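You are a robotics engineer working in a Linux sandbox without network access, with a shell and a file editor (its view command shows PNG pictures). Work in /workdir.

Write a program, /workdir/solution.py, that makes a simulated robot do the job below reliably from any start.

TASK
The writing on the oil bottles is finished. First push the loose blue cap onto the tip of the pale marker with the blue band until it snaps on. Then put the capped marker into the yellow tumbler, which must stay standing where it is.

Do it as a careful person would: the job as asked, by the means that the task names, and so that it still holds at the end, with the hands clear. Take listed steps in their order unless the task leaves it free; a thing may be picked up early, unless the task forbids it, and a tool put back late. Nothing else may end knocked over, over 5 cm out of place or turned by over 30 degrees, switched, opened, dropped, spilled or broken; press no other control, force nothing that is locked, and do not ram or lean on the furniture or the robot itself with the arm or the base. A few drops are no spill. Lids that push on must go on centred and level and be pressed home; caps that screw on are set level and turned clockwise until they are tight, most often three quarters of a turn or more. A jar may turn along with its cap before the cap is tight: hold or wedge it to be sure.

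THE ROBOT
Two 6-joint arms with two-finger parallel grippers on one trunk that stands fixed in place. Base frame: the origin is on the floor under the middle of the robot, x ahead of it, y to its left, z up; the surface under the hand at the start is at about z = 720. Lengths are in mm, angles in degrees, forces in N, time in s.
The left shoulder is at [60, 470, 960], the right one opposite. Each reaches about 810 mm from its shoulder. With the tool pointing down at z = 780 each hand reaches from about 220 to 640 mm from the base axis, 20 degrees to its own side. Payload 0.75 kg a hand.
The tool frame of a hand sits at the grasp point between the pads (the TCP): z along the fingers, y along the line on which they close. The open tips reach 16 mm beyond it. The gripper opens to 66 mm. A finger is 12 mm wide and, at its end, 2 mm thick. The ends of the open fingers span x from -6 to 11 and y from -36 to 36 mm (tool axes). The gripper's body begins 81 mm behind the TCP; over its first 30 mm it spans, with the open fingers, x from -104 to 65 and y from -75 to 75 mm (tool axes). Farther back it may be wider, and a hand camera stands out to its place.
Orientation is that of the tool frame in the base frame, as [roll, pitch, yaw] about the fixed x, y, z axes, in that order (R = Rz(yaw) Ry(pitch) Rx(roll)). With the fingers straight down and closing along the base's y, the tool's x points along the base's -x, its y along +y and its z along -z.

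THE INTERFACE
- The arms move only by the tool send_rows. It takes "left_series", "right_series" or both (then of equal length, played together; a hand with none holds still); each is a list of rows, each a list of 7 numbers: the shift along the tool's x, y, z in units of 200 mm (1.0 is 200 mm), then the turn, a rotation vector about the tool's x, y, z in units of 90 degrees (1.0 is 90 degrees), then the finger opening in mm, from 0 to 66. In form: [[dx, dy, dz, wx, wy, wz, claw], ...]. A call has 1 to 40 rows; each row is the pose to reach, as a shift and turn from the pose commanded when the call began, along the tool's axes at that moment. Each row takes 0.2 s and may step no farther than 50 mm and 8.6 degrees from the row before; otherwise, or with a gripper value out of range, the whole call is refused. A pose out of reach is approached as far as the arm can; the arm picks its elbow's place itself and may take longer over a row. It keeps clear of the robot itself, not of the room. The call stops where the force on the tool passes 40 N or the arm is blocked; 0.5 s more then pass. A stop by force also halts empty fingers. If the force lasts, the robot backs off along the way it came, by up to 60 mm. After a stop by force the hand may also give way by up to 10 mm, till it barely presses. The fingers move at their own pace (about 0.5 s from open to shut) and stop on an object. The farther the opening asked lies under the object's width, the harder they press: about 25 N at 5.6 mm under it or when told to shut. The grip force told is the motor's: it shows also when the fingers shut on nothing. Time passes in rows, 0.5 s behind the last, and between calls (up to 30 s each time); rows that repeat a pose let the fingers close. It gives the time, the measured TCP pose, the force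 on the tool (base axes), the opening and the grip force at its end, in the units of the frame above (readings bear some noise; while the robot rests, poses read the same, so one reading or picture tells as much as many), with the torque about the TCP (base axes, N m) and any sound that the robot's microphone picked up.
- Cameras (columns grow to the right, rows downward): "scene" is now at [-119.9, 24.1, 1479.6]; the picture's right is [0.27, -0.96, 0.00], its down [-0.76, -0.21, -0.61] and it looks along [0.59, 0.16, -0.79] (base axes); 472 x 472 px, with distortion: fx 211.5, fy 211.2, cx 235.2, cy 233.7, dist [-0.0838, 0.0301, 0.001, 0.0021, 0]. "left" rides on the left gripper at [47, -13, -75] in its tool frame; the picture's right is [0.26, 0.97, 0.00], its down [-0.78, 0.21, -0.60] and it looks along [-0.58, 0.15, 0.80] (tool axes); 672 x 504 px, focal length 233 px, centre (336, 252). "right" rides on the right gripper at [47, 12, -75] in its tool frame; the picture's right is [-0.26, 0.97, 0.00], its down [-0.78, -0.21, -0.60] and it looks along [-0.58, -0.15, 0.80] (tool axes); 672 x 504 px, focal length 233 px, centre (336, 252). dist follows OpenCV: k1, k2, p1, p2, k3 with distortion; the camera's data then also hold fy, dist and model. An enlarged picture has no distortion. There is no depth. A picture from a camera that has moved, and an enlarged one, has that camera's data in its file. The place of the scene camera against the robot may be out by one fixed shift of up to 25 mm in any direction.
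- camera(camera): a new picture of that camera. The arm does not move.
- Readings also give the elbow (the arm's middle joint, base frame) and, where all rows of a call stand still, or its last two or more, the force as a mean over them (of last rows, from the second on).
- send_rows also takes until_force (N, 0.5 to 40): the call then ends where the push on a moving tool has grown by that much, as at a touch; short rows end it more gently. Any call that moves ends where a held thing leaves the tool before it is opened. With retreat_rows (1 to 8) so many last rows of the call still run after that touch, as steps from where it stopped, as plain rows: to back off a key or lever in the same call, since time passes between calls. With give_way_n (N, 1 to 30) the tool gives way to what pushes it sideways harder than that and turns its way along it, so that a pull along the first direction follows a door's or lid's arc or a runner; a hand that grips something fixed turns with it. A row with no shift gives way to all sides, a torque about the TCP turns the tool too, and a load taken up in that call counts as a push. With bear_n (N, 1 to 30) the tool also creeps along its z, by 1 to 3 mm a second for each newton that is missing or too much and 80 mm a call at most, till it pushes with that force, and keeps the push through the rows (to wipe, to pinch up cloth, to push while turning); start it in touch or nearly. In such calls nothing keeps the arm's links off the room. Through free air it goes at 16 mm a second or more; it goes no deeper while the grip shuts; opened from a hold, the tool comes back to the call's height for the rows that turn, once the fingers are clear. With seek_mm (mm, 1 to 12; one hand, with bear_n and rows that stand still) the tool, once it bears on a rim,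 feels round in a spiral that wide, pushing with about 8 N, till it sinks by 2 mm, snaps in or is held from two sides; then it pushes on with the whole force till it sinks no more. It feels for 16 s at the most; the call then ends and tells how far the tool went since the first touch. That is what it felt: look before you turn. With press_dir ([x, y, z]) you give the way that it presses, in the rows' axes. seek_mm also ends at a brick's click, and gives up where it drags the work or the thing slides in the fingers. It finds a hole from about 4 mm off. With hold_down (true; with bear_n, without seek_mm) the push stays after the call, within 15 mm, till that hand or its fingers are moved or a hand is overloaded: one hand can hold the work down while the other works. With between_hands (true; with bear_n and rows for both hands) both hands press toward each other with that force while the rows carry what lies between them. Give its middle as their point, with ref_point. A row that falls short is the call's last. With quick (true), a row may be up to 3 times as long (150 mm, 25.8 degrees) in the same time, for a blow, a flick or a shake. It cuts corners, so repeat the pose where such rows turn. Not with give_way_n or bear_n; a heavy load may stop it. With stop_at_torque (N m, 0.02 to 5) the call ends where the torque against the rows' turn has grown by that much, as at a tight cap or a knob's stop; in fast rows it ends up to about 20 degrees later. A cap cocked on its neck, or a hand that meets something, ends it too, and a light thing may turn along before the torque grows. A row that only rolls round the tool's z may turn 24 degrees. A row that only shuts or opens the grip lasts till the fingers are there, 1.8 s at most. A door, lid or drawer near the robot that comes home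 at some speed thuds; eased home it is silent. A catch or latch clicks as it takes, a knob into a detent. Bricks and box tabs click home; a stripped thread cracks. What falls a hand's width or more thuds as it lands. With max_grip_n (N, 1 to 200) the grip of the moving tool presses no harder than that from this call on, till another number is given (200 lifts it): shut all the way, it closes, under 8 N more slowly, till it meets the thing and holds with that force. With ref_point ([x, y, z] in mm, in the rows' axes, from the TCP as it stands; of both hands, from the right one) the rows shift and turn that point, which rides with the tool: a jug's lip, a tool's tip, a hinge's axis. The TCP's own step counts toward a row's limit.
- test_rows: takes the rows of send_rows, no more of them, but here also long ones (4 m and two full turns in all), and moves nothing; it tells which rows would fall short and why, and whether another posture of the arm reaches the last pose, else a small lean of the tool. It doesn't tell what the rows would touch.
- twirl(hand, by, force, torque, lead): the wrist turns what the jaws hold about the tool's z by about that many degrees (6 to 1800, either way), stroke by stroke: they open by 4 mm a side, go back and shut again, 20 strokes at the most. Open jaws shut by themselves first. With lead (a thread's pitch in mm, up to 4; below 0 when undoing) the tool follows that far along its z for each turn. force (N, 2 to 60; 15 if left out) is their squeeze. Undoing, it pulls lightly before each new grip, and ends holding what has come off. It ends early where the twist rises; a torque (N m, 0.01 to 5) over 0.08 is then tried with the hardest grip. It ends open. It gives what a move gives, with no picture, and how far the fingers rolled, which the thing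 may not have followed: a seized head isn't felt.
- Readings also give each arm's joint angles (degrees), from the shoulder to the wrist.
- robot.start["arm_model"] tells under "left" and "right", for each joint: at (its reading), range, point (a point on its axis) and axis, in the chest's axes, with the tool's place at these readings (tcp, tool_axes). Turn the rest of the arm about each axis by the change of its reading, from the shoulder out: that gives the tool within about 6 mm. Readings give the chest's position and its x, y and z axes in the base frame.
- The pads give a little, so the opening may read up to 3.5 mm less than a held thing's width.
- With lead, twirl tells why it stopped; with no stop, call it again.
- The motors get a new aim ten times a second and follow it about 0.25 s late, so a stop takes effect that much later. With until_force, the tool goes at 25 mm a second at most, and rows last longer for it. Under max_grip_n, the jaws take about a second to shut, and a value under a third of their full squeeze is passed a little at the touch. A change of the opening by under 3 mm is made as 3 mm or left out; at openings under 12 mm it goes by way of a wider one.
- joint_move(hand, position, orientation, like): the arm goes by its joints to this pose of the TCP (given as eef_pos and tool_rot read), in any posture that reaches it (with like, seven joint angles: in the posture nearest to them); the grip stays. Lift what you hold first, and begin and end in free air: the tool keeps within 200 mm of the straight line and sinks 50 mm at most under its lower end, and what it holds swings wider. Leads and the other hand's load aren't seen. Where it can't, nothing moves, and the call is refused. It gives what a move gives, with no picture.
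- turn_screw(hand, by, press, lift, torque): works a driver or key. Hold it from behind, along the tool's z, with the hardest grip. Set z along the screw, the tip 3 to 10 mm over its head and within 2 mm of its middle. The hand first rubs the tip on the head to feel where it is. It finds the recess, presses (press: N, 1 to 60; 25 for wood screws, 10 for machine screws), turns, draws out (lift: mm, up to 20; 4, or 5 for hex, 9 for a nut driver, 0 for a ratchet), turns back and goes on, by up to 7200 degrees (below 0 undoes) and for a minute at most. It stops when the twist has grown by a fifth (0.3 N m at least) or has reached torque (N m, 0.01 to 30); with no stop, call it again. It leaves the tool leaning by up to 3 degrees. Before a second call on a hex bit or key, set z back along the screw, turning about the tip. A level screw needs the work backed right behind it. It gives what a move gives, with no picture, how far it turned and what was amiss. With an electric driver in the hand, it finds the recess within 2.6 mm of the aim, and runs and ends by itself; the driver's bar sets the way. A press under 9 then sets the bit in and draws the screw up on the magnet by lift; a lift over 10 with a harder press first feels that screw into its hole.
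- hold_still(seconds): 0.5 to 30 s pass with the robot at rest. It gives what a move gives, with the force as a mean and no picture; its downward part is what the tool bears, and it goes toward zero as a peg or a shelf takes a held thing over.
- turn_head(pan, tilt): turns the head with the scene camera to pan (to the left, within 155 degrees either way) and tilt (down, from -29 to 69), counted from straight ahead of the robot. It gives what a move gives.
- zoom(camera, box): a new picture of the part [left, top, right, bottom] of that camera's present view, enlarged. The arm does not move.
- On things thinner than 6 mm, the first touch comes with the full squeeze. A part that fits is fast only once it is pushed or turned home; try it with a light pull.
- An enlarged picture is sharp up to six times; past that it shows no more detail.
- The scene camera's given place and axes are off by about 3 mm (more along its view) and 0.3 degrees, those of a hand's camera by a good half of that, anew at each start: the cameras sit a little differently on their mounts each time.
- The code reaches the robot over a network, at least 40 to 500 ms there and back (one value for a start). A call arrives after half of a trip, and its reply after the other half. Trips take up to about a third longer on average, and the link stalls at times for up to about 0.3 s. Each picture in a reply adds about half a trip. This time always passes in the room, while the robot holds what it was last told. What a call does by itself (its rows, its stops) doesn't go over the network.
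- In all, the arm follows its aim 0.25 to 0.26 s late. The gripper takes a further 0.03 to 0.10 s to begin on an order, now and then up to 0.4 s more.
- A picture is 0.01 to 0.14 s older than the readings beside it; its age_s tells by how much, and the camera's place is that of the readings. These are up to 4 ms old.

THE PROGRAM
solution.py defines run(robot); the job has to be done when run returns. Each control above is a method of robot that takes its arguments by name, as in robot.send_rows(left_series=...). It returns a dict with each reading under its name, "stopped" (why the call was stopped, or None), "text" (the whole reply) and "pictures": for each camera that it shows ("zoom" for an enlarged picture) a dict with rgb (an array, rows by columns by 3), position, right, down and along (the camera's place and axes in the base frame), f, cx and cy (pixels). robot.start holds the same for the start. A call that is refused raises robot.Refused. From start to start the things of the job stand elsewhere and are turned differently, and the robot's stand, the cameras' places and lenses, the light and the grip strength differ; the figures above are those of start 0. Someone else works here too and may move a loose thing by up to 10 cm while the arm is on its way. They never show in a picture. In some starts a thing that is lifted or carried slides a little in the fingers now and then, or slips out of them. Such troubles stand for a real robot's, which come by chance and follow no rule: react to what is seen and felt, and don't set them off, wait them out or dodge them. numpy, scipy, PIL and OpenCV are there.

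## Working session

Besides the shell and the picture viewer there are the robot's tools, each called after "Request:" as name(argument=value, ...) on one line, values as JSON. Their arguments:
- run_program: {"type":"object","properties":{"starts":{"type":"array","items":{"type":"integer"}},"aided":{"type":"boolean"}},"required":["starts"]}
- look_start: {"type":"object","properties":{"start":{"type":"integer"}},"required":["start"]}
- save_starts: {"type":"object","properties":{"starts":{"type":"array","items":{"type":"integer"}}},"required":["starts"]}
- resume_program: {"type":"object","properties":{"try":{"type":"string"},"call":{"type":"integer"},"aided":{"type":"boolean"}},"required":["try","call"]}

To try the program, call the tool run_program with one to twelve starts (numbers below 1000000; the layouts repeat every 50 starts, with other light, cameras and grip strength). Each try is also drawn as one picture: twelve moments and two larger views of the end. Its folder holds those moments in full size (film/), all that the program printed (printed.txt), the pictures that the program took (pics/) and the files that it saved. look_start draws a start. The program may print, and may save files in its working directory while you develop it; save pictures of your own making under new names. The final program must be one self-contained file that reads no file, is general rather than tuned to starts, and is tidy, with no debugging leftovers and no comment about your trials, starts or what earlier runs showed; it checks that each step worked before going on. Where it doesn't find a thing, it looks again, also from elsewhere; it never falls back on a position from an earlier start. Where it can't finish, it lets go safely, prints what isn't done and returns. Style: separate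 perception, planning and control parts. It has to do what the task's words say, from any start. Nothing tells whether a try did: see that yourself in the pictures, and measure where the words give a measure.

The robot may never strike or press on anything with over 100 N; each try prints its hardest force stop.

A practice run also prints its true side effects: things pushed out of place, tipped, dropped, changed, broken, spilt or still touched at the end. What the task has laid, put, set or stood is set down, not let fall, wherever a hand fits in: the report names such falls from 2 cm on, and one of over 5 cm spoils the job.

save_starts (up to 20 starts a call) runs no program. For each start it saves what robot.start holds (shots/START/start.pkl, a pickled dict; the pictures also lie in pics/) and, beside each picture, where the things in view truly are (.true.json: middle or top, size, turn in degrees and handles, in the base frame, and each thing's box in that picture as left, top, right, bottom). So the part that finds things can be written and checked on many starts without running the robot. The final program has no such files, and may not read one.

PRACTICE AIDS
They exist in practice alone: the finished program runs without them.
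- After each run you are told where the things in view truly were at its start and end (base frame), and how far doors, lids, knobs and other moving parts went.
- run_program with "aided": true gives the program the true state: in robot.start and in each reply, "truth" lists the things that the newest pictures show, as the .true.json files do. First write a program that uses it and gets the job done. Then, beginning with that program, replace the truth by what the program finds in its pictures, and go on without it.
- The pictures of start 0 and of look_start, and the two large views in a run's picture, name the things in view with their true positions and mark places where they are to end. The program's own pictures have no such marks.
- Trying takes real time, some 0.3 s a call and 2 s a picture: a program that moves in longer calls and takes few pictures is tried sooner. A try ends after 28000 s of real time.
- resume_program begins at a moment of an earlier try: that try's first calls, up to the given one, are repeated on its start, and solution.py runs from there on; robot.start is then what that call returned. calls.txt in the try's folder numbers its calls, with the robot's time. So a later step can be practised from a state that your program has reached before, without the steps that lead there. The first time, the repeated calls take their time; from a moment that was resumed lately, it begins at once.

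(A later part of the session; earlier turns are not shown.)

```bash
cd /workdir && ls && wc -l src/*.py && cat src/a_geometry.py && cat build0.sh
```

```text
build0.sh
dev.py
lib0.py
pics
runs
shots
show.py
solution.py
src
start0
tmp
  161 src/a_geometry.py
  407 src/b_perception.py
  282 src/c_planning.py
  152 src/d_control.py
   28 src/debug.py
 1030 total
"""Cap the marker with two hands, then stand it in the yellow tumbler.

Lengths are in mm, angles in degrees, forces in N. A pose is a 4 x 4 matrix. The things are bodies
of revolution; the z axis of a thing's pose is its axis.
"""
import itertools
from dataclasses import dataclass

import cv2
import numpy as np
from scipy import ndimage
from scipy.spatial.transform import Rotation

# ======================================================================================
# Geometry and the shapes of the things
# ======================================================================================

X, Y, Z = np.eye(3)
TABLE_Z = 720.0


def unit(v):
    return np.asarray(v, float) / np.linalg.norm(v)


def turn(axis, degrees):
    return Rotation.from_rotvec(unit(axis) * degrees, degrees=True).as_matrix()


def angle_between(a, b):
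    return float(np.degrees(np.arccos(np.clip(unit(a) @ unit(b), -1, 1))))


def pose(rotation=np.eye(3), position=(0, 0, 0)):
    result = np.eye(4)
    result[:3, :3], result[:3, 3] = rotation, position
    return result


def pose_along(position, axis, side=None):
    """The pose with its z along `axis` and its x as near to `side` as can be."""
    z = unit(axis)
    side = np.eye(3)[np.argmin(np.abs(z))] if side is None else side
    y = unit(np.cross(z, side))
    return pose(np.column_stack([np.cross(y, z), y, z]), position)


def inverse(t):
    return pose(t[:3, :3].T, -t[:3, :3].T @ t[:3, 3])


def apply(t, points):
    return np.asarray(points, float) @ t[:3, :3].T + t[:3, 3]


def shifted(t, shift):
    return pose(t[:3, :3], t[:3, 3] + shift)


def twist(step):
    """The pose for a shift and a rotation vector, six numbers."""
    return pose(Rotation.from_rotvec(step[3:], degrees=True).as_matrix(), step[:3])


def step_between(a, b):
    """Shift and rotation vector from pose a to pose b, in the axes of a."""
    d = inverse(a) @ b
    return np.r_[d[:3, 3], Rotation.from_matrix(d[:3, :3]).as_rotvec(degrees=True)]


def on_axis(t, along):
    return t[:3, 3] + along * t[:3, 2]


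def heading(degrees):
    return turn(Z, degrees) @ X


def aligned(t, axis):
    """The pose t, turned the shortest way so that its z lies along `axis`."""
    return pose(turn(np.cross(t[:3, 2], axis) + 1e-9, angle_between(t[:3, 2], axis)) @ t[:3, :3], t[:3, 3])


def along(distance):
    return pose(position=distance * Z)


def spun(degrees):
    return pose(turn(Z, degrees))


@dataclass(frozen=True)
class Part:
    """A convex part of one colour: rings (place on the axis, radius), set off along x by `offset`."""
    colour: str
    rings: tuple
    offset: float = 0.0


@dataclass(frozen=True)
class Shape:
    name: str
    parts: tuple
    start: float
    end: float
    radius: float

    @property
    def middle(self):
        return (self.start + self.end) / 2

    @property
    def has_clip(self):
        return any(part.offset for part in self.parts)


def band(colour, start, end, radius=8.9):
    return Part(colour, ((start, radius), (end, radius)))


def cap_parts(top):
    return (Part("blue", ((top, 8.0), (top + 1, 8.8), (top + CAP_LENGTH, 9.5))),
            Part("blue", ((top + 2, 2.2), (top + 27, 2.2)), offset=10.2))


# The marker's axis runs from its nib to its rear end, the cap's from its top to its mouth.
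MARKER_LENGTH, SHOULDER, CAP_LENGTH = 130.0, 31.0, 36.0
SEATED = SHOULDER - CAP_LENGTH      # where the top of a seated cap lies on the marker's axis
TIP = (Part("blue", ((0, 0.7), (3, 2), (6.8, 2))), Part("dark", ((6.8, 3.1), (14, 3.8))),
       Part("dark", ((14, 3.8), (18.7, 6.45), (25.5, 6.45))), band("pale", 25.5, SHOULDER, 6.95))
BARREL = (band("pale", SHOULDER, 103.3), band("green", 103.3, 106.3), band("pale", 106.3, 108.2),
          band("blue", 108.2, 114.2), band("pale", 114.2, 116.0), band("blue", 116.0, 117.4),
          band("pale", 117.4, MARKER_LENGTH))
BLUE_BAND = 111.2
MARKER = Shape("marker", TIP + BARREL, 0, MARKER_LENGTH, 9.0)
CAP = Shape("cap", cap_parts(0), 0, CAP_LENGTH, 9.5)
CAPPED = Shape("capped marker", cap_parts(SEATED) + BARREL, SEATED, MARKER_LENGTH, 9.3)
TUMBLER_HEIGHT, TUMBLER_FLOOR, TUMBLER_FOOT, TUMBLER_RIM = 141.0, 7.0, 30.3, 46.0
TUMBLER = Shape("tumbler", (Part("yellow", ((0, TUMBLER_FOOT), (TUMBLER_HEIGHT, TUMBLER_RIM))),),
                0, TUMBLER_HEIGHT, TUMBLER_RIM)


def lying(shape, middle, direction):
    """The pose of a thing that lies on the table."""
    axis = heading(direction)
    return pose_along(np.r_[middle[:2], TABLE_Z + shape.radius] - shape.middle * axis, axis, Z)


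def standing(shape, spot):
    """The pose of the tumbler on its foot, or of the cap on its mouth."""
    if shape is CAP:
        return pose_along(np.r_[spot[:2], TABLE_Z + CAP_LENGTH], -Z)
    return pose(position=np.r_[spot[:2], TABLE_Z])


def is_upright(place):
    return abs(place[2, 2]) > 0.7


class Trouble(Exception):
    """A step did not work out."""
cat src/a_geometry.py src/b_perception.py src/c_planning.py $1 > solution.py
```

```bash
cd /workdir && cat src/b_perception.py
```

```text
# ======================================================================================
# Perception
# ======================================================================================

class Unknown:
    """A pose to be fitted: a guess, and how far it may be out in its own axes."""

    def __init__(self, guess, shift=0.0, tilt=0.0):
        self.guess, self.step = guess, np.zeros(6)
        self.spread = np.r_[np.broadcast_to(shift, 3), np.broadcast_to(tilt, 3)].astype(float)

    @property
    def pose(self):
        return self.guess @ twist(self.step)


class Chain:
    """A product of fixed poses and of poses that are being fitted."""

    def __init__(self, *links):
        self.links = links

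    @property
    def pose(self):
        result = np.eye(4)
        for link in self.links:
            result = result @ (link if isinstance(link, np.ndarray) else link.pose)
        return result

    @property
    def unknowns(self):
        return [u for link in self.links if not isinstance(link, np.ndarray)
                for u in (link.unknowns if isinstance(link, Chain) else [link])]


def loose(shape, place, shift, tilt, about=None):
    """A thing that may shift any way, and tilt about a point of its axis."""
    about = shape.middle if about is None else about
    return Chain(Unknown(place @ along(about), shift, (tilt, tilt, 10 * shape.has_clip)), along(-about))


def resting(shape, place, shift, swing):
    """A thing that may slide and swing on the table."""
    spot = pose(position=on_axis(place, shape.middle))
    swing = 0 if is_upright(place) else swing
    return Chain(Unknown(spot, (shift, shift, 0.3), (0.3, 0.3, swing)), inverse(spot) @ place,
                 Unknown(np.eye(4), 0, (0, 0, 10 * shape.has_clip)))


def camera_pose(picture):
    axes = np.column_stack([picture["right"], picture["down"], picture["along"]])
    return pose(Rotation.from_matrix(axes).as_matrix(), picture["position"])


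def white_of(rgb):
    """The colour of the white table: that of the bright, nearly grey pixels."""
    pixels = rgb.reshape(-1, 3).astype(float)
    grey = pixels[np.ptp(pixels, axis=1) < 0.25 * pixels.max(axis=1)]
    light = grey.sum(axis=1)
    return np.median(grey[light >= np.percentile(light, 92)], axis=0)


def sample(image, pixels, order=1):
    return ndimage.map_coordinates(image, [pixels[..., 1] - 0.5, pixels[..., 0] - 0.5],
                                   order=order, mode="nearest")


class View:
    """A picture without distortion, its camera, and maps of how strongly it shows each colour."""

    def __init__(self, picture, white, camera):
        self.camera, self.pose = camera, camera.pose
        self.f, self.centre = picture["f"], np.array([picture["cx"], picture["cy"]], float)
        self.rgb = picture["rgb"]
        self.size = np.array(self.rgb.shape[1::-1])
        smooth = cv2.GaussianBlur(self.rgb.astype(np.float32), (0, 0), 0.7)
        r, g, b = cv2.split(smooth / white.astype(np.float32))
        self.light = (r + g + b) / 3
        self.strength = {"blue": np.maximum(b - np.maximum(r, g), 0),
                         "green": np.maximum(g - np.maximum(r, b), 0) * 2,
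                         "yellow": np.maximum(np.minimum(r, g) - b, 0)}
        self.mask = {colour: s > 0.06 + 0.14 * self.light for colour, s in self.strength.items()}
        self.strength["dark"] = np.maximum(0.7 - self.light, 0)
        self.mask["dark"] = (self.light < 0.42) & ~self.mask["blue"]

    def project(self, points, eye=None):
        local = apply(inverse(self.pose if eye is None else eye), points)
        return self.centre + self.f * local[..., :2] / np.maximum(local[..., 2:], 1.0)

    def at_height(self, pixel, z):
        ray = self.pose[:3, :3] @ np.r_[(np.asarray(pixel) - self.centre) / self.f, 1]
        return self.pose[:3, 3] + ray * (z - self.pose[2, 3]) / min(ray[2], -1e-3)

    def scale(self, point):
        """Pixels per mm at a point."""
        return self.f / max((point - self.pose[:3, 3]) @ self.pose[:3, 2], 20.0)

    def inside(self, pixels, margin=0):
        return np.all((pixels >= margin) & (pixels <= self.size - margin), axis=-1)

    def blobs(self, colour, height):
        """Where the patches of a colour lie at a height, and their areas in square mm; largest first."""
        _, _, stats, centres = cv2.connectedComponentsWithStats(self.mask[colour].astype(np.uint8))
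        spots = [self.at_height(centre + 0.5, height) for centre in centres[1:]]
        areas = [n / self.scale(spot) ** 2 for n, spot in zip(stats[1:, cv2.CC_STAT_AREA], spots)]
        return sorted(zip(spots, areas), key=lambda blob: -blob[1])


CIRCLE = np.array([heading(a) for a in np.arange(0, 360, 7.5)])


def paint(view, things):
    """Draw the parts of (shape, pose) things from far to near.

    Gives the picture of part numbers and, for each part, its thing's number, its colour and the
    corners of its outline in the thing's frame and in the picture.
    """
    order = []
    for number, (shape, place) in enumerate(things):
        eye = apply(inverse(place), view.pose[:3, 3])
        for part in shape.parts:
            beside = max(part.rings[0][0] - eye[2], eye[2] - part.rings[-1][0])
            order.append((np.linalg.norm(eye - shape.middle * Z), beside, number, part))
    canvas, drawn = np.full(view.size[::-1], -1, np.int32), []
    for _, _, number, part in sorted(order, key=lambda entry: entry[:2], reverse=True):
        local = np.vstack([r * CIRCLE + [part.offset, 0, s] for s, r in part.rings])
        pixels = view.project(apply(things[number][1], local))
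        if np.abs(pixels).max() < 2e4:
            hull = cv2.convexHull(pixels.astype(np.float32), returnPoints=False).ravel()
            cv2.fillConvexPoly(canvas, np.round((pixels[hull] - 0.5) * 16).astype(np.int32),
                               len(drawn), shift=4)
            drawn.append((number, part.colour, local[hull], pixels[hull]))
    return canvas, drawn


def best_shift(view, shape, place, reach):
    """The shift in pixels, of up to `reach` mm, that best lays a thing's colours on the picture's.

    Also gives how well they then match, up to 1.
    """
    canvas, drawn = paint(view, [(shape, place)])
    colours = np.array([colour for _, colour, _, _ in drawn] + ["none"])
    rows, columns = np.nonzero(canvas >= 0)
    if len(rows) < 12:
        return np.zeros(2), 0.0
    scale = view.scale(on_axis(place, shape.middle))
    rim, far = int(max(2, 2 * scale)), int(np.clip(reach * scale, 2, 250))
    top, left = max(rows.min() - rim, 0), max(columns.min() - rim, 0)
    patch = canvas[top:rows.max() + rim + 1, left:columns.max() + rim + 1]
    score, total = np.zeros((2 * far + 1,) * 2), 1e-6
    for colour in sorted(set(colours) - {"pale", "none"}):
        body = (colours == colour)[patch].astype(np.float32)
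        if body.sum() < 3:
            continue
        around = cv2.dilate(body, np.ones((2 * rim + 1,) * 2)) - body
        seen = np.pad(view.mask[colour], far)[top:top + len(patch) + 2 * far,
                                              left:left + patch.shape[1] + 2 * far]
        weight = 0.6 if colour in ("dark", "green") else 1.0
        score += weight * cv2.matchTemplate(seen.astype(np.float32),
                                            body / body.sum() - around / max(around.sum(), 1), cv2.TM_CCORR)
        total += weight
    distance = np.hypot(*(np.indices(score.shape) - far)) / far
    row, column = np.unravel_index(np.argmax(score * (1 - 0.1 * distance ** 2)), score.shape)
    return np.array([column, row], float) - far, float(score[row, column] / total)


@dataclass
class Edge:
    """Points on the visible outline of a coloured part, and how far outward the picture shows them."""
    thing: int
    colour: str
    local: np.ndarray
    pixels: np.ndarray
    normals: np.ndarray
    scale: float
    offsets: np.ndarray = None
    found: np.ndarray = None
    hidden: np.ndarray = None


def outline(view, things):
    canvas, drawn = paint(view, things)
    colours = np.array([colour for _, colour, _, _ in drawn] + ["none"])
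    edges = []
    for index, (number, colour, local, corners) in enumerate(drawn):
        if colour == "pale":
            continue
        place = things[number][1]
        scale = view.scale(apply(place, local.mean(axis=0)))
        closed, closed_local = np.vstack([corners, corners[:1]]), np.vstack([local, local[:1]])
        run = np.r_[0, np.cumsum(np.linalg.norm(np.diff(closed, axis=0), axis=1))]
        at = np.arange(0, run[-1], max(2.0, 0.7 * scale, run[-1] / 200))
        side = np.minimum(np.searchsorted(run, at, side="right") - 1, len(corners) - 1)
        points = np.column_stack([np.interp(at, run, column) for column in closed_local.T])
        pixels = view.project(apply(place, points))
        forward = closed[side + 1] - closed[side]
        normals = forward[:, ::-1] * [1, -1] / np.maximum(np.linalg.norm(forward, axis=1), 1e-6)[:, None]
        inner, outer = (sample(canvas, pixels + k * normals, order=0) for k in (-1.2, 1.8))
        keep = view.inside(pixels, 3) & (inner == index) & (outer < index) & (colours[outer] != colour)
        if keep.any():
            edges.append(Edge(number, colour, points[keep], pixels[keep], normals[keep], scale))
    return edges


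def match_edge(view, edge, reach):
    """Look up to `reach` mm across the outline for the step from the part's colour to a bright one.

    A step to something dark is no evidence, since a finger may cover the part there.
    """
    width = max(1.5, 0.35 * edge.scale)
    limit = max(reach * edge.scale, 2.5)
    offsets = np.linspace(-limit, limit, 2 * int(min(2 * limit, 60)) + 1)
    points = edge.pixels[:, None] + offsets[None, :, None] * edge.normals[:, None]
    across = width * edge.normals[:, None]
    inner, outer = (sample(view.strength[edge.colour], points + k * across) for k in (-1, 1))
    step = np.where(view.inside(points, 2) & (outer < 0.6 * inner), inner - outer, 0)
    best = np.argmax(step * (1 - 0.5 * (offsets / limit) ** 2), axis=1)
    height = step[np.arange(len(best)), best]
    near = np.abs(offsets[None] - offsets[best][:, None]) <= 1.5 * width
    weights = np.maximum(step - 0.6 * height[:, None], 0) * near + 1e-9
    edge.offsets = (weights * offsets).sum(axis=1) / weights.sum(axis=1)
    beyond = edge.pixels + (edge.offsets + 1.5 * width)[:, None] * edge.normals
    edge.found = (height > 0.09) & (sample(view.light, beyond) > 0.36)
    edge.hidden = ~edge.found & (sample(view.light, edge.pixels + 1.5 * across[:, 0]) < 0.42)


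def rough_match(view, number, shape, place, reach):
    """The place of a whole thing in a picture, as an Edge of one point taken in two directions."""
    shift, score = best_shift(view, shape, place, reach)
    middle = on_axis(place, shape.middle)
    normals = np.tile(np.eye(2), (10, 1))
    return Edge(number, "none", np.tile(shape.middle * Z, (20, 1)), np.tile(view.project(middle), (20, 1)),
                normals, 5 * view.scale(middle), normals @ shift, np.full(20, score > 0.3))


@dataclass
class Quality:
    """For each view and thing: the outline points that agree with the picture, and those that don't."""
    agree: np.ndarray
    differ: np.ndarray

    def share(self, thing, view=slice(None)):
        agree = self.agree[view, thing].sum()
        return agree / max(agree + self.differ[view, thing].sum(), 1)

    def good(self, thing, view=slice(None)):
        return self.agree[view, thing].sum() >= 25 and self.share(thing, view) > 0.6


def fit(views, things, search=0, reaches=(5, 4, 3, 2, 1.2, 0.8)):
    """Adjust all unknown poses till the outlines of the (shape, Chain) things lie on the pictures' edges.

    With `search`, each thing is first looked for as a whole, that many mm around.
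    """
    chains = [view.camera for view in views] + [chain for _, chain in things]
    unknowns = {id(u): u for chain in chains for u in chain.unknowns}.values()
    free = [(u, k) for u in unknowns for k in np.nonzero(u.spread)[0]]

    def placed():
        for view in views:
            view.pose = view.camera.pose
        return [(shape, chain.pose) for shape, chain in things]

    def match(reach):
        now = placed()
        found = [outline(view, now) for view in views]
        for view, edges in zip(views, found):
            for edge in edges:
                match_edge(view, edge, reach)
        return found

    def misses(found):
        now, out = placed(), [np.zeros(0)]
        for view, edges in zip(views, found):
            for e in edges:
                moved = view.project(apply(now[e.thing][1], e.local)) - e.pixels
                out.append((((moved * e.normals).sum(axis=1) - e.offsets) / (0.5 + 0.1 * e.scale))[e.found])
        return np.concatenate(out)

    def adjust(found, softness):
        now = misses(found)
        slopes = np.zeros((len(now), len(free)))
        for column, (u, k) in enumerate(free):
            u.step[k] += 0.01
            slopes[:, column] = (misses(found) - now) / 0.01 * u.spread[k]
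            u.step[k] -= 0.01
        before = np.array([u.step[k] / u.spread[k] for u, k in free])
        change = np.zeros(len(free))
        for soft in softness * np.array([4, 2, 1.2, 1.2, 1.2]):
            weighted = slopes.T * 0.1 / (1 + ((now + slopes @ change) / soft) ** 2) ** 2
            change = -np.linalg.solve(weighted @ slopes + np.eye(len(free)), weighted @ now + before)
        for (u, k), amount in zip(free, change):
            u.step[k] += amount * u.spread[k]

    if search:
        for reach in (search, search / 2):
            now = placed()
            adjust([[rough_match(view, n, *thing, reach) for n, thing in enumerate(now)] for view in views],
                   reach / 3)
    for reach in reaches:
        adjust(match(reach), reach)

    quality = Quality(*np.zeros((2, len(views), len(things))))
    for row, edges in enumerate(match(1.5)):
        for e in edges:
            close = e.found & (np.abs(e.offsets) < 0.8 + 0.3 * e.scale)
            quality.agree[row, e.thing] += close.sum()
            quality.differ[row, e.thing] += np.sum(~close & ~e.hidden)
    return quality


def turned_to_clip(views, shape, place):
    """The pose, spun about its axis so that the cap's clip covers the most blue and the least else."""
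    if not shape.has_clip:
        return place

    def cover(candidate):
        total = 0.0
        for view in views:
            canvas, drawn = paint(view, [(shape, candidate)])
            blue = np.array([colour == "blue" for _, colour, _, _ in drawn] + [False])[canvas]
            seen = view.mask["blue"][blue]
            total += (seen.sum() - np.sum(~seen & ~view.mask["dark"][blue])) / view.scale(place[:3, 3]) ** 2
        return total

    return max((place @ spun(a) for a in sorted(range(-180, 180, 15), key=abs)), key=cover)


def resting_guesses(shape, view, pixel):
    """The poses in which a thing may rest on the table with its main patch of colour at a pixel."""
    if shape is TUMBLER:
        return [standing(shape, view.at_height(pixel, TABLE_Z + 0.55 * TUMBLER_HEIGHT))]
    spot = view.at_height(pixel, TABLE_Z + shape.radius)
    if shape is CAP:
        return ([standing(shape, view.at_height(pixel, TABLE_Z + CAP.middle))]
                + [lying(shape, spot, a) for a in range(0, 180, 15)])
    return [lying(shape, spot - (BLUE_BAND - shape.middle) * heading(a), a) for a in range(0, 360, 4)]


class Camera:
    """One of the robot's cameras; `mounting` gives the Chain of its true pose for a picture."""

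    def __init__(self, robot, name, mounting):
        self.robot, self.name, self.mounting = robot, name, mounting
        self.whole = robot.start["pictures"][name]
        self.white = white_of(self.whole["rgb"])

    def box_round(self, eye, points, margin):
        """The part of the picture, in its proportions, that shows the points with `margin` mm to spare."""
        p, size = self.whole, np.array(self.whole["rgb"].shape[1::-1], float)
        local = apply(inverse(eye), points)
        depth = np.maximum(local[:, 2:], 30.0)
        flat = np.clip(np.vstack([(local[:, :2] + k * margin) / depth for k in (-1, 1)]), -1.5, 1.5)
        lens = np.array([[p["f"], 0, p["cx"]], [0, p.get("fy", p["f"]), p["cy"]], [0, 0, 1]], float)
        pixels = cv2.projectPoints(np.c_[flat, np.ones(len(flat))], np.zeros(3), np.zeros(3), lens,
                                   np.asarray(p.get("dist", np.zeros(5)), float))[0][:, 0]
        low, high = np.clip(pixels.min(axis=0), 0, size), np.clip(pixels.max(axis=0), 0, size)
        half = size / 2 * np.clip(np.max((high - low) / size), 1 / 6, 0.96)
        middle = np.clip((low + high) / 2, half, size - half)
        return [int(v) for v in np.r_[middle - half, middle + half]]

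    def look(self, points, margin):
        box = self.box_round(self.mounting(None).pose, np.atleast_2d(points), margin)
        picture = self.robot.zoom(camera=self.name, box=box)["pictures"]["zoom"]
        return View(picture, self.white, self.mounting(picture))

    def look_at(self, things, margin):
        return self.look([on_axis(place, s) for shape, place in things for s in (shape.start, shape.end)],
                         margin + max(shape.radius for shape, _ in things))


WORK_AREA = np.array([[170.0, -420.0], [680.0, 440.0]])
PATCH = {TUMBLER: ("yellow", 80, 2000, 20000), CAP: ("blue", 14, 100, 1400),
         MARKER: ("blue", 12, 20, 330), CAPPED: ("blue", 12, 20, 330)}     # colour, height, area limits


def view_of_table(camera):
    corners = [(x, y, z) for x, y in itertools.product(*WORK_AREA.T) for z in (TABLE_Z, TABLE_Z + 150)]
    return camera.look(corners, 10)


def search_table(camera, wide, shapes):
    """Find one of some shapes with the same main patch on the table: (shape, pose, close view) or None."""
    colour, height, least, most = PATCH[shapes[0]]
    spots = [spot for spot, area in wide.blobs(colour, TABLE_Z + height)
             if least < area < most and np.all((WORK_AREA[0] < spot[:2]) & (spot[:2] < WORK_AREA[1]))]
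    for spot in spots[:4]:
        view = camera.look(spot, shapes[0].end - shapes[0].start)
        near = min(view.blobs(colour, TABLE_Z + height) or [(spot, 0)],
                   key=lambda blob: np.linalg.norm(blob[0] - spot) + 50 * (blob[1] < least))[0]
        results = []
        for shape in shapes:
            guesses = resting_guesses(shape, view, view.project(near))
            guesses.sort(key=lambda guess: -best_shift(view, shape, guess, 5)[1])
            for guess in guesses[:3]:
                chain = resting(shape, guess, 10, 8)
                fit([view], [(shape, chain)], search=12, reaches=(4, 3, 2))
                chain = resting(shape, turned_to_clip([view], shape, chain.pose), 5, 5)
                quality = fit([view], [(shape, chain)], reaches=(2, 1.2, 0.8))
                match = best_shift(view, shape, chain.pose, 1)[1]
                if quality.share(0) > 0.45 and match > 0.45:
                    results.append((quality.share(0) + match, shape, chain.pose))
        if results:
            return max(results, key=lambda result: result[0])[1:] + (view,)
    return None
```

```bash
cd /workdir && cat src/c_planning.py src/d_control.py src/debug.py; cat dev.py show.py
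```

```text
# ======================================================================================
# Planning
# ======================================================================================

class Kinematics:
    """An arm with a turning base, two pitch joints and a spherical wrist, elbow up."""

    def __init__(self, model, chest):
        points = np.array(model["point"], float)
        self.shoulder = points[1] + chest
        self.upper, self.fore, self.hand = (np.linalg.norm(a - b) for a, b in (
            (points[3], points[1]), (points[5], points[3]), (np.array(model["tcp"]), points[5])))
        upper = points[3] - points[1]
        self.crook = np.degrees(np.arctan2(np.hypot(*upper[:2]), upper[2])) - model["at"][1]
        self.limits = np.array(model["range"], float)[[0, 1, 3, 4, 5, 6]]
        self.limits[4, 0] = 0       # the wrist stays bent one way, clear of its singular posture

    def frames(self, q):
        """Elbow, wrist and tool pose for joint angles."""
        base = turn(Z, q[0])
        elbow = self.shoulder + self.upper * base @ turn(Y, q[1] + self.crook) @ Z
        forearm = base @ turn(Y, q[1] + q[2])
        wrist = elbow + self.fore * forearm @ Z
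        tool = forearm @ Rotation.from_euler("ZYZ", q[3:], degrees=True).as_matrix()
        return elbow, wrist, pose(tool, wrist + self.hand * tool @ Z)

    def solve(self, tool):
        """Joint angles for a tool pose, or None out of reach."""
        to_wrist = on_axis(tool, -self.hand) - self.shoulder
        distance = np.linalg.norm(to_wrist)
        if not 60 < distance < self.upper + self.fore:
            return None
        rise = np.arctan2(np.hypot(*to_wrist[:2]), to_wrist[2])
        spread = self.upper ** 2 - self.fore ** 2
        upper = np.degrees(rise - np.arccos((distance ** 2 + spread) / (2 * distance * self.upper)))
        fore = np.degrees(rise + np.arccos((distance ** 2 - spread) / (2 * distance * self.fore)))
        base = np.degrees(np.arctan2(to_wrist[1], to_wrist[0]))
        w = (turn(Z, base) @ turn(Y, fore)).T @ tool[:3, :3]
        wrist = np.degrees([np.arctan2(w[1, 2], w[0, 2]), np.arccos(np.clip(w[2, 2], -1, 1)),
                            np.arctan2(w[2, 1], -w[2, 0])])
        return np.r_[base, upper - self.crook, fore - upper + self.crook, wrist]

    def slack(self, q):
        """How far, in degrees, a posture is from joint limits, full stretch and a straight wrist."""
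        if q is None:
            return -90.0
        return float(min(np.min(q - self.limits[:, 0]), np.min(self.limits[:, 1] - q),
                         q[2] - self.crook - 8, q[4] - 10))


def hand_spheres(opening):
    """Spheres (x, y, z, radius) in the tool frame that cover a hand; the first six are its fingertips."""
    finger = ((1.5, 1.5, 11, 5), (2, 3.5, 0, 8), (2, 6, -14, 11), (3, 9, -33, 17), (6, 12, -57, 25))
    return np.array([(x, side * (opening / 2 + y), z, r) for x, y, z, r in finger for side in (-1, 1)]
                    + [(x, y, -89, 21) for x in (-9, 9) for y in (-60, -30, 0, 30, 60)]
                    + [(46, y, -81, 17) for y in (-12, 12)]
                    + [(-45, 0, -112, 26), (-85, 0, -114, 32), (0, 0, -125, 35), (0, 0, -165, 35)], float)


FINGERTIPS = 6


def placed(t, spheres):
    return np.c_[apply(t, spheres[:, :3]), spheres[:, 3]]


def thing_spheres(shape, place):
    places = np.linspace(shape.start + 6, shape.end - 6, int((shape.end - shape.start) / 15) + 1)
    return np.array([np.r_[on_axis(place, s), shape.radius] for s in places])


def gap(a, b):
    """The least distance between two sets of spheres."""
    if not len(a) or not len(b):
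        return np.inf
    return float(np.min(np.linalg.norm(a[:, None, :3] - b[None, :, :3], axis=2) - a[:, None, 3] - b[None, :, 3]))


def sight_gap(eye, point, spheres):
    """How far the line of sight to a point passes from the spheres."""
    line = point - eye
    share = np.clip((spheres[:, :3] - eye) @ line / (line @ line), 0, 1)
    return float(np.min(np.linalg.norm(eye + share[:, None] * line - spheres[:, :3], axis=1) - spheres[:, 3]))


NO_SPHERES = np.zeros((0, 4))
PLATE_FRONT, PLATE_TOP = 190.0, 840.0       # the plate that the arms stand on
CLUTTER_FRONT, CLUTTER_TOP = 700.0, 960.0   # the far side of the table, where the bottles are


class Room:
    """What a hand has to keep clear of: the furniture, the tumbler and any further spheres."""

    def __init__(self, tumbler, others=NO_SPHERES):
        self.tumbler, self.others = tumbler, others

    def tumbler_gap(self, spheres):
        """The distance from the tumbler's wall, on either side of it."""
        local = spheres[:, :3] - self.tumbler[:3, 3]
        points = np.c_[np.hypot(local[:, 0], local[:, 1]) - TUMBLER_FOOT, local[:, 2]]
        wall = np.array([TUMBLER_RIM - TUMBLER_FOOT, TUMBLER_HEIGHT])
        share = np.clip(points @ wall / (wall @ wall), 0, 1)
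        return float(np.min(np.linalg.norm(points - share[:, None] * wall, axis=1) - spheres[:, 3]))

    def side_gap(self, spheres):
        """The distance from everything but the table's top."""
        x, _, z, r = spheres.T
        plate = np.maximum(x - PLATE_FRONT, z - PLATE_TOP) - r
        clutter = np.maximum(CLUTTER_FRONT - x, z - CLUTTER_TOP) - r
        return min(plate.min(), clutter.min(), self.tumbler_gap(spheres), gap(spheres, self.others))

    def gap(self, spheres):
        return min(self.side_gap(spheres), float(np.min(spheres[:, 2] - spheres[:, 3])) - TABLE_Z)


def shortfall(value, wanted):
    """A cost that is 0 from the wanted value on and 1 at zero."""
    return max(0.0, 1 - value / wanted) ** 2


def posture_cost(arm, q):
    """High near joint limits, and for a stretched arm, whose friction reads as a large force."""
    slack = arm.slack(q)
    return np.inf if slack < 2 else 3 * shortfall(slack, 20) + 4 * shortfall(q[2] - 20, 40)


PAD = np.array([1.5, 0.0, 16.0])    # the middle of the fingertips' ends, in the tool frame
GRASP_OPENING = 40.0


@dataclass
class Grasp:
    """A tool pose in the frame of a thing, and what speaks against it."""
    tool: np.ndarray
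    cost: float


def grasp_at(point, approach, camera_side, depth):
    """The tool pose with the fingertips `depth` beyond a point between them."""
    tool = pose_along(point, approach, camera_side)
    return tool @ pose(position=depth * Z - PAD)


def lying_grasps(shape, place, spots, leans):
    """Grasps across a lying thing. spots, leans: {place on the axis or lean toward its start: cost}."""
    axis = unit(place[:3, 2] * [1, 1, 0])
    for (s, spot_cost), (lean, lean_cost), roll, side in itertools.product(
            spots.items(), leans.items(), (0, -8, 8), (-1, 1)):
        approach = turn(axis, roll) @ turn(np.cross(Z, axis), lean) @ -Z
        point = on_axis(place, s)
        lowest = 4.5 * abs(np.sin(np.radians(lean))) + (GRASP_OPENING / 2 + 2) * abs(np.sin(np.radians(roll)))
        depth = (point[2] - TABLE_Z - 2.0 - lowest + 0.15 * abs(roll)) / -approach[2]
        yield Grasp(inverse(place) @ grasp_at(point, approach, side * axis, depth),
                    spot_cost + lean_cost + 0.1 * abs(roll))


def upright_cap_grasps(place, leans):
    """Grasps of a standing cap's upper end, with the pads beside the clip."""
    point = on_axis(place, CAP.middle) + 8 * Z
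    for direction, (lean, lean_cost) in itertools.product(range(0, 360, 10), leans.items()):
        side = heading(direction)
        closing = np.cross(Z, side)
        yield Grasp(inverse(place) @ grasp_at(point, turn(closing, lean) @ -Z, side, 11),
                    lean_cost + 3 * (closing @ place[:3, 0]) ** 2)


def grasps_to_use(shape, place):
    """The grasps from which a thing can be used: capped, put on, or stood in the tumbler."""
    if shape is MARKER:
        return lying_grasps(shape, place, {s: ((s - 68) / 35) ** 2 for s in range(58, 119, 10)},
                            {a: ((a - 10) / 35) ** 2 for a in (-30, -15, 0, 15, 30, 42)})
    if shape is CAPPED:
        return lying_grasps(shape, place, {118: 0}, {45: 0, 38: 0.6})
    if not is_upright(place):
        return lying_grasps(shape, place, {11: 0}, {-45: 0, -35: 0.3, -20: 1})
    return upright_cap_grasps(place, {a: (a / 25) ** 2 for a in (0, -15, 15, -30, 30)})


def choose_grasp(hand, room, place, grasps):
    """The best of some grasps for a hand, with its whole cost, or (None, inf)."""
    best, least = None, np.inf
    for grasp in sorted(grasps, key=lambda g: g.cost):
        if grasp.cost >= least:
            break
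        cost = grasp.cost
        for tool in (place @ grasp.tool, shifted(place @ grasp.tool @ along(-35), 10 * Z)):
            q = hand.posture_for(tool)
            cost += posture_cost(hand.arm, q) / 2
            if cost >= least:
                break
            spheres = hand.spheres(q, GRASP_OPENING, load=False)
            clear = min(room.side_gap(spheres), room.gap(spheres[FINGERTIPS:]) + 10)
            cost += 6 * shortfall(clear, 35) if clear > 7 else np.inf
        if cost < least:
            best, least = grasp, cost
    return best, least


def plan_route(hand, room, goal):
    """Postures by which a hand gets to a tool pose by its joints, as clear of the room as can be."""
    def gaps(a, b):
        count = int(np.abs(b - a).max() / 4) + 2
        return [room.gap(hand.spheres(q)) for q in np.linspace(a, b, count)]

    end = hand.posture_for(goal)
    if hand.arm.slack(end) < 0:
        raise Trouble(f"the {hand.side} hand can't reach its goal")
    wanted = min(30.0, room.gap(hand.spheres(hand.q)) - 2, room.gap(hand.spheres(end)) - 2)
    best, most = None, -np.inf
    ways = ((0, 0), (50, 0), (100, 0), (60, 60), (150, 0), (120, 100), (200, 60))   # up, and back
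    for first, last in sorted(itertools.product(ways, ways), key=lambda pair: sum(map(sum, pair))):
        vias = [hand.posture_for(shifted(tool, up * Z + back * unit((hand.arm.shoulder - tool[:3, 3]) * [1, 1, 0])))
                for tool, (up, back) in ((hand.pose, first), (goal, last)) if up]
        if all(hand.arm.slack(q) > 0 for q in vias):
            route = [hand.q] + vias + [end]
            clear = min(min(gaps(a, b)) for a, b in zip(route, route[1:]))
            if clear > most:
                best, most = route[1:], clear
            if clear >= wanted:
                break
    if most < min(wanted, 5):
        raise Trouble(f"there is no clear way for the {hand.side} hand")
    return best


def cap_on_axis(marker, cap, depth):
    """The cap's pose, in line with the marker, with its mouth `depth` past the nib's point."""
    return pose(aligned(cap, marker[:3, 2])[:3, :3], on_axis(marker, depth - CAP_LENGTH))


def plan_meeting(marker_hand, cap_hand, room, eye):
    """Where and how the hands bring marker and cap in line: the poses of the marker and the cap on it.

    Both arms should be at ease there and clear of each other, with the joint in the scene camera's sight.
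    """
    def options(hand, frames, sights):
        found = []
        for roll in range(0, 360, 20):
            cost, spheres = 0.0, None
            for frame in frames:
                q = hand.posture_for(frame @ spun(roll) @ inverse(hand.grip))
                cost += posture_cost(hand.arm, q) / len(frames)
                if np.isinf(cost):
                    break
                spheres = hand.spheres(q, load=False)
                clear = room.gap(spheres)
                cost += 4 * shortfall(clear, 55) if clear > 22 else np.inf
            if np.isfinite(cost):
                cost += sum(weight * shortfall(max(sight_gap(eye, point, spheres), 0), 22)
                            for point, weight in sights)
                cost += np.abs(q - hand.q)[3:].sum() / 400
                camera = hand.pose_at(q) @ hand.mount
                cost += 1.5 * shortfall(max(-unit(joint - camera[:3, 3])[2], 0), 0.4)
                found.append((cost, roll, spheres))
        return sorted(found, key=lambda option: option[0])[:3]

    best, least = None, np.inf
    for z, x, y, direction, slope in itertools.product((800, 850, 900, 960), (310, 370), (-90, -20, 50),
                                                       (70, 90, 110), (0, 20, 40)):
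        cost = (z - 800) / 120 + abs(direction - 90) / 80
        if cost >= least:
            continue
        joint = np.array([x, y, z], float)
        axis = turn(np.cross(Z, heading(direction)), slope) @ heading(direction)
        marker = pose_along(joint, axis, Z)
        if on_axis(marker, MARKER_LENGTH)[2] < TABLE_Z + 35:
            continue
        sights = [(on_axis(marker, s), weight) for s, weight in ((-10, 2), (15, 3), (BLUE_BAND, 0.7))]
        holds = options(marker_hand, [marker], sights)
        if not holds or cost + holds[0][0] >= least:
            continue
        pushes = options(cap_hand, [marker @ along(-CAP_LENGTH - 35), marker @ along(SEATED)], sights[:2])
        for (cost_a, roll_a, a), (cost_b, roll_b, b) in itertools.product(holds, pushes):
            apart = gap(a, b)
            total = cost + cost_a + cost_b + 3 * shortfall(apart, 30)
            if apart > 10 and total < least:
                best, least = (marker @ spun(roll_a), marker @ along(SEATED) @ spun(roll_b)), total
    if best is None:
        raise Trouble("there is no place where the hands can meet")
    return best


# ======================================================================================
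# Control
# ======================================================================================

ROW_UNITS = np.array([200.0] * 3 + [90.0] * 3)


class Offsets:
    """What an arm's readings are out by: six joint angles, and a shift against the scene camera."""
    SPREAD = np.array([1.0, 0.7, 1.0, 3.0, 2.0, 3.5, 10.0, 10.0, 5.0])

    def __init__(self, hand, share):
        self.hand, self.q, self.before = hand, hand.q.copy(), hand.offsets.copy()
        self.step, self.spread = np.zeros(9), share * self.SPREAD

    @property
    def values(self):
        return self.before + self.step

    @property
    def pose(self):
        return shifted(self.hand.arm.frames(self.q + self.values[:6])[2], self.values[6:])


class Hand:
    """One arm with its gripper and camera. It is sent to true poses, and makes up for its joints' friction."""

    def __init__(self, robot, side):
        self.robot, self.side = robot, side
        self.arm = Kinematics(robot.start["arm_model"][side], np.array(robot.start["chest position"], float))
        self.offsets = np.zeros(9)
        self.extra_lag = np.zeros((2, 6))
        self.held, self.grip = None, None       # the shape in the fingers and its pose in the tool frame
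        self.opening = 66.0
        self.note(robot.start)
        self.command = self.q.copy()
        self.mount = inverse(self.arm.frames(self.q)[2]) @ camera_pose(robot.start["pictures"][side])
        self.doubt = None
        self.camera = Camera(robot, side, self.mounting)

    # ---- where it is

    def note(self, reply):
        rotation = Rotation.from_euler("xyz", reply[self.side + "_tool_rot"], degrees=True).as_matrix()
        self.note_pose(pose(rotation, reply[self.side + "_eef_pos"]))
        self.width, self.force = reply[self.side + "_gripper_width"], np.array(reply[self.side + "_force"])

    def note_pose(self, reading):
        q = self.arm.solve(reading)
        self.q = self.q if q is None else q

    def mounting(self, picture):
        if picture is not None:
            self.note_pose(camera_pose(picture) @ inverse(self.mount))
        return Chain(self.pose, self.mount)

    def pose_at(self, q):
        return shifted(self.arm.frames(q + self.offsets[:6])[2], self.offsets[6:])

    @property
    def pose(self):
        return self.pose_at(self.q)

    def posture_for(self, tool):
        q = self.arm.solve(shifted(tool, -self.offsets[6:]))
        return None if q is None else q - self.offsets[:6]

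    def spheres(self, q, opening=None, load=True):
        """Spheres that cover the hand, the forearm and what is held, in a posture."""
        elbow, wrist, tool = self.arm.frames(q + self.offsets[:6])
        parts = [placed(tool, hand_spheres(self.width if opening is None else opening)),
                 np.c_[np.linspace(wrist, elbow, 7), np.full(7, 40.0)]]
        if load and self.held:
            parts.append(thing_spheres(self.held, tool @ self.grip))
        return np.vstack(parts) + np.r_[self.offsets[6:], 0]

    # ---- moving

    def lag(self, q):
        """By how much each joint stays over its command after it moved down the scale, and up it."""
        out = np.hypot(*(self.arm.frames(q)[1] - self.arm.shoulder)[:2])
        return self.extra_lag + [[0.13, 0.9 + 0.0039 * out, 0.8, 0.3, 0.3, 0.2],
                                 [-0.13, 0.2, -0.25, -0.3, -0.3, -0.2]]

    def send(self, rows, **options):
        reply = self.robot.send_rows(**{self.side + "_series": [[float(v) for v in row] for row in rows]}, **options)
        self.note(reply)
        if reply["stopped"]:
            self.command = self.q.copy()
        return reply

    def follow(self, postures, pace=25.0):
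        """Go through postures at `pace` mm a row, with each joint's command ahead by its dead band."""
        commands, q, over = [], self.q, self.q - self.command
        ways = np.full(6, -1)
        for goal in postures:
            moving = np.abs(goal - q) > 0.04
            ways[moving] = (goal > q)[moving]
            span = step_between(self.arm.frames(q)[2], self.arm.frames(goal)[2])
            count = int(max(np.linalg.norm(span[:3]) / pace, np.abs(goal - q).max() / (0.25 * pace))) + 1
            for between in np.linspace(q, goal, count + 1)[1:]:
                over = np.where(moving, self.lag(between)[ways, range(6)], over)
                commands.append(between - over)
            q = goal
        self.play(commands)
        missed = np.where(ways >= 0, self.q - q, 0)
        self.extra_lag[ways, range(6)] = np.clip(self.extra_lag[ways, range(6)] + 0.7 * missed, -0.8, 0.8)

    def play(self, commands):
        """Send joint commands as rows of tool poses, within the limits of rows and calls."""
        dense, last = [], self.command
        for command in commands:
            span = step_between(self.arm.frames(last)[2], self.arm.frames(command)[2])
            count = int(max(np.linalg.norm(span[:3]) / 40, np.linalg.norm(span[3:]) / 7.5)) + 1
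            dense += list(np.linspace(last, command, count + 1)[1:])
            last = command
        while dense:
            start = self.arm.frames(self.command)[2]
            steps = [step_between(start, self.arm.frames(command)[2]) for command in dense[:40]]
            steps = list(itertools.takewhile(lambda step: np.linalg.norm(step[3:]) < 150, steps))
            self.command, dense = dense[len(steps) - 1], dense[len(steps):]
            reply = self.send([np.r_[step / ROW_UNITS, self.opening] for step in steps])
            if reply["stopped"]:
                raise Stopped(reply["stopped"])

    def glide(self, goal, pace=12.0, tolerance=None, point=(0, 0, 0)):
        """Go straight to a tool pose; with a tolerance, correct till a point of the tool is that near."""
        start = self.pose
        span = step_between(start, goal)
        count = int(max(np.linalg.norm(span[:3]) / 25, np.linalg.norm(span[3:]) / 8)) + 1
        postures = [self.posture_for(start @ twist(span * k / count)) for k in range(1, count + 1)]
        if any(self.arm.slack(q) < -6 for q in postures):
            raise Trouble(f"the {self.side} hand can't go straight to its goal")
        self.follow(postures, pace)
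        for _ in range(6 if tolerance else 0):
            if np.linalg.norm(apply(self.pose, point) - apply(goal, point)) < tolerance:
                break
            self.follow(postures[-1:], pace)

    def travel(self, room, goal):
        """Go to a tool pose by a clear way."""
        self.follow(plan_route(self, room, goal))

    def set_fingers(self, opening):
        self.opening = opening
        return self.send([np.r_[np.zeros(6), opening]] * 3)


class Stopped(Trouble):
    """The robot ended a move early."""


# ---- development only
import pickle, time
from PIL import Image
np.set_printoptions(precision=1, suppress=True, linewidth=200)
_fit = fit
_n = [0]
def draw(view, things, reach=1.5):
    im = view.rgb.copy()
    for e in outline(view, things):
        match_edge(view, e, reach)
        for p, o, f, h in zip(e.pixels, e.offsets, e.found, e.hidden):
            c = (0,255,0) if f and abs(o) < 0.8+0.3*e.scale else (255,160,0) if f else (255,0,255) if h else (255,0,0)
            cv2.circle(im, tuple(int(v) for v in np.floor(p)), 1, c, -1)
    return im
def fit(views, things, *a, **k):
    q = _fit(views, things, *a, **k)
    import inspect
    who = inspect.stack()[1].function
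    if who != 'search_table':
        _n[0] += 1
        now = [(s, c.pose) for s, c in things]
        ims = [draw(v, now) for v in views]
        ims = [np.pad(i, ((0, 504-len(i)), (0, 0), (0, 0))) for i in ims]
        Image.fromarray(np.hstack(ims)).save(f'fit_{_n[0]:03d}_{who}.jpg', quality=88)
        print(f'  fit {_n[0]} {who}', [s.name for s, _ in things], 'agree', q.agree.astype(int).tolist(), 'differ', q.differ.astype(int).tolist())
    return q
import pickle,json,glob,sys
from PIL import Image
for f in ['a_geometry','b_perception','c_planning','d_control']: exec(open(f'/workdir/src/{f}.py').read())
np.set_printoptions(precision=2,suppress=True,linewidth=200)
def loadpic(n):
    p={k:(np.array(v) if isinstance(v,list) else v) for k,v in json.load(open(n+'.json')).items()};p['rgb']=np.array(Image.open(n+'.png').convert('RGB'));return p
def draw(view,things,up=1,reach=1.5):
    im=cv2.resize(view.rgb,None,fx=up,fy=up,interpolation=cv2.INTER_CUBIC)
    for e in outline(view,things):
        match_edge(view,e,reach)
        for p,o,f,h in zip(e.pixels,e.offsets,e.found,e.hidden):
            c=(0,255,0) if f and abs(o)<0.8+0.3*e.scale else (255,160,0) if f else (255,0,255) if h else (255,0,0)
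            cv2.circle(im,tuple(np.floor(p*up).astype(int)),1,c,-1)
    return im
def sheet(ims,cols,name='/workdir/tmp/a.png',size=None):
    if size: ims=[cv2.resize(i,(int(i.shape[1]*size/i.shape[0]),size),interpolation=cv2.INTER_AREA) for i in ims]
    H=max(i.shape[0] for i in ims);W=max(i.shape[1] for i in ims)
    out=np.zeros((H*((len(ims)+cols-1)//cols),W*cols,3),np.uint8)
    for k,i in enumerate(ims): out[k//cols*H:k//cols*H+i.shape[0],k%cols*W:k%cols*W+i.shape[1]]=i
    Image.fromarray(out).save(name)
import sys,glob,numpy as np,cv2
from PIL import Image
# show.py RUN cols height n1 n2 ...   (fit pictures by number)
run=glob.glob(f'/workdir/runs/{sys.argv[1]}*')[0];cols=int(sys.argv[2]);H=int(sys.argv[3])
fs=[]
for a in sys.argv[4:]:
    fs+=sorted(glob.glob(f'{run}/fit_{int(a):03d}_*')) if a.isdigit() else sorted(glob.glob(f'{run}/{a}'))
ims=[]
for f in fs:
    i=np.array(Image.open(f).convert('RGB'));i=cv2.resize(i,(int(i.shape[1]*H/i.shape[0]),H),interpolation=cv2.INTER_AREA)
    cv2.putText(i,f.split('/')[-1][:-4],(3,13),0,.45,(255,0,0));ims.append(i)
rows=[np.hstack(ims[k:k+cols]) for k in range(0,len(ims),cols)];W=max(r.shape[1] for r in rows)
Image.fromarray(np.vstack([np.pad(r,((0,0),(0,W-r.shape[1]),(0,0))) for r in rows])).save('/workdir/tmp/a.png')
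```

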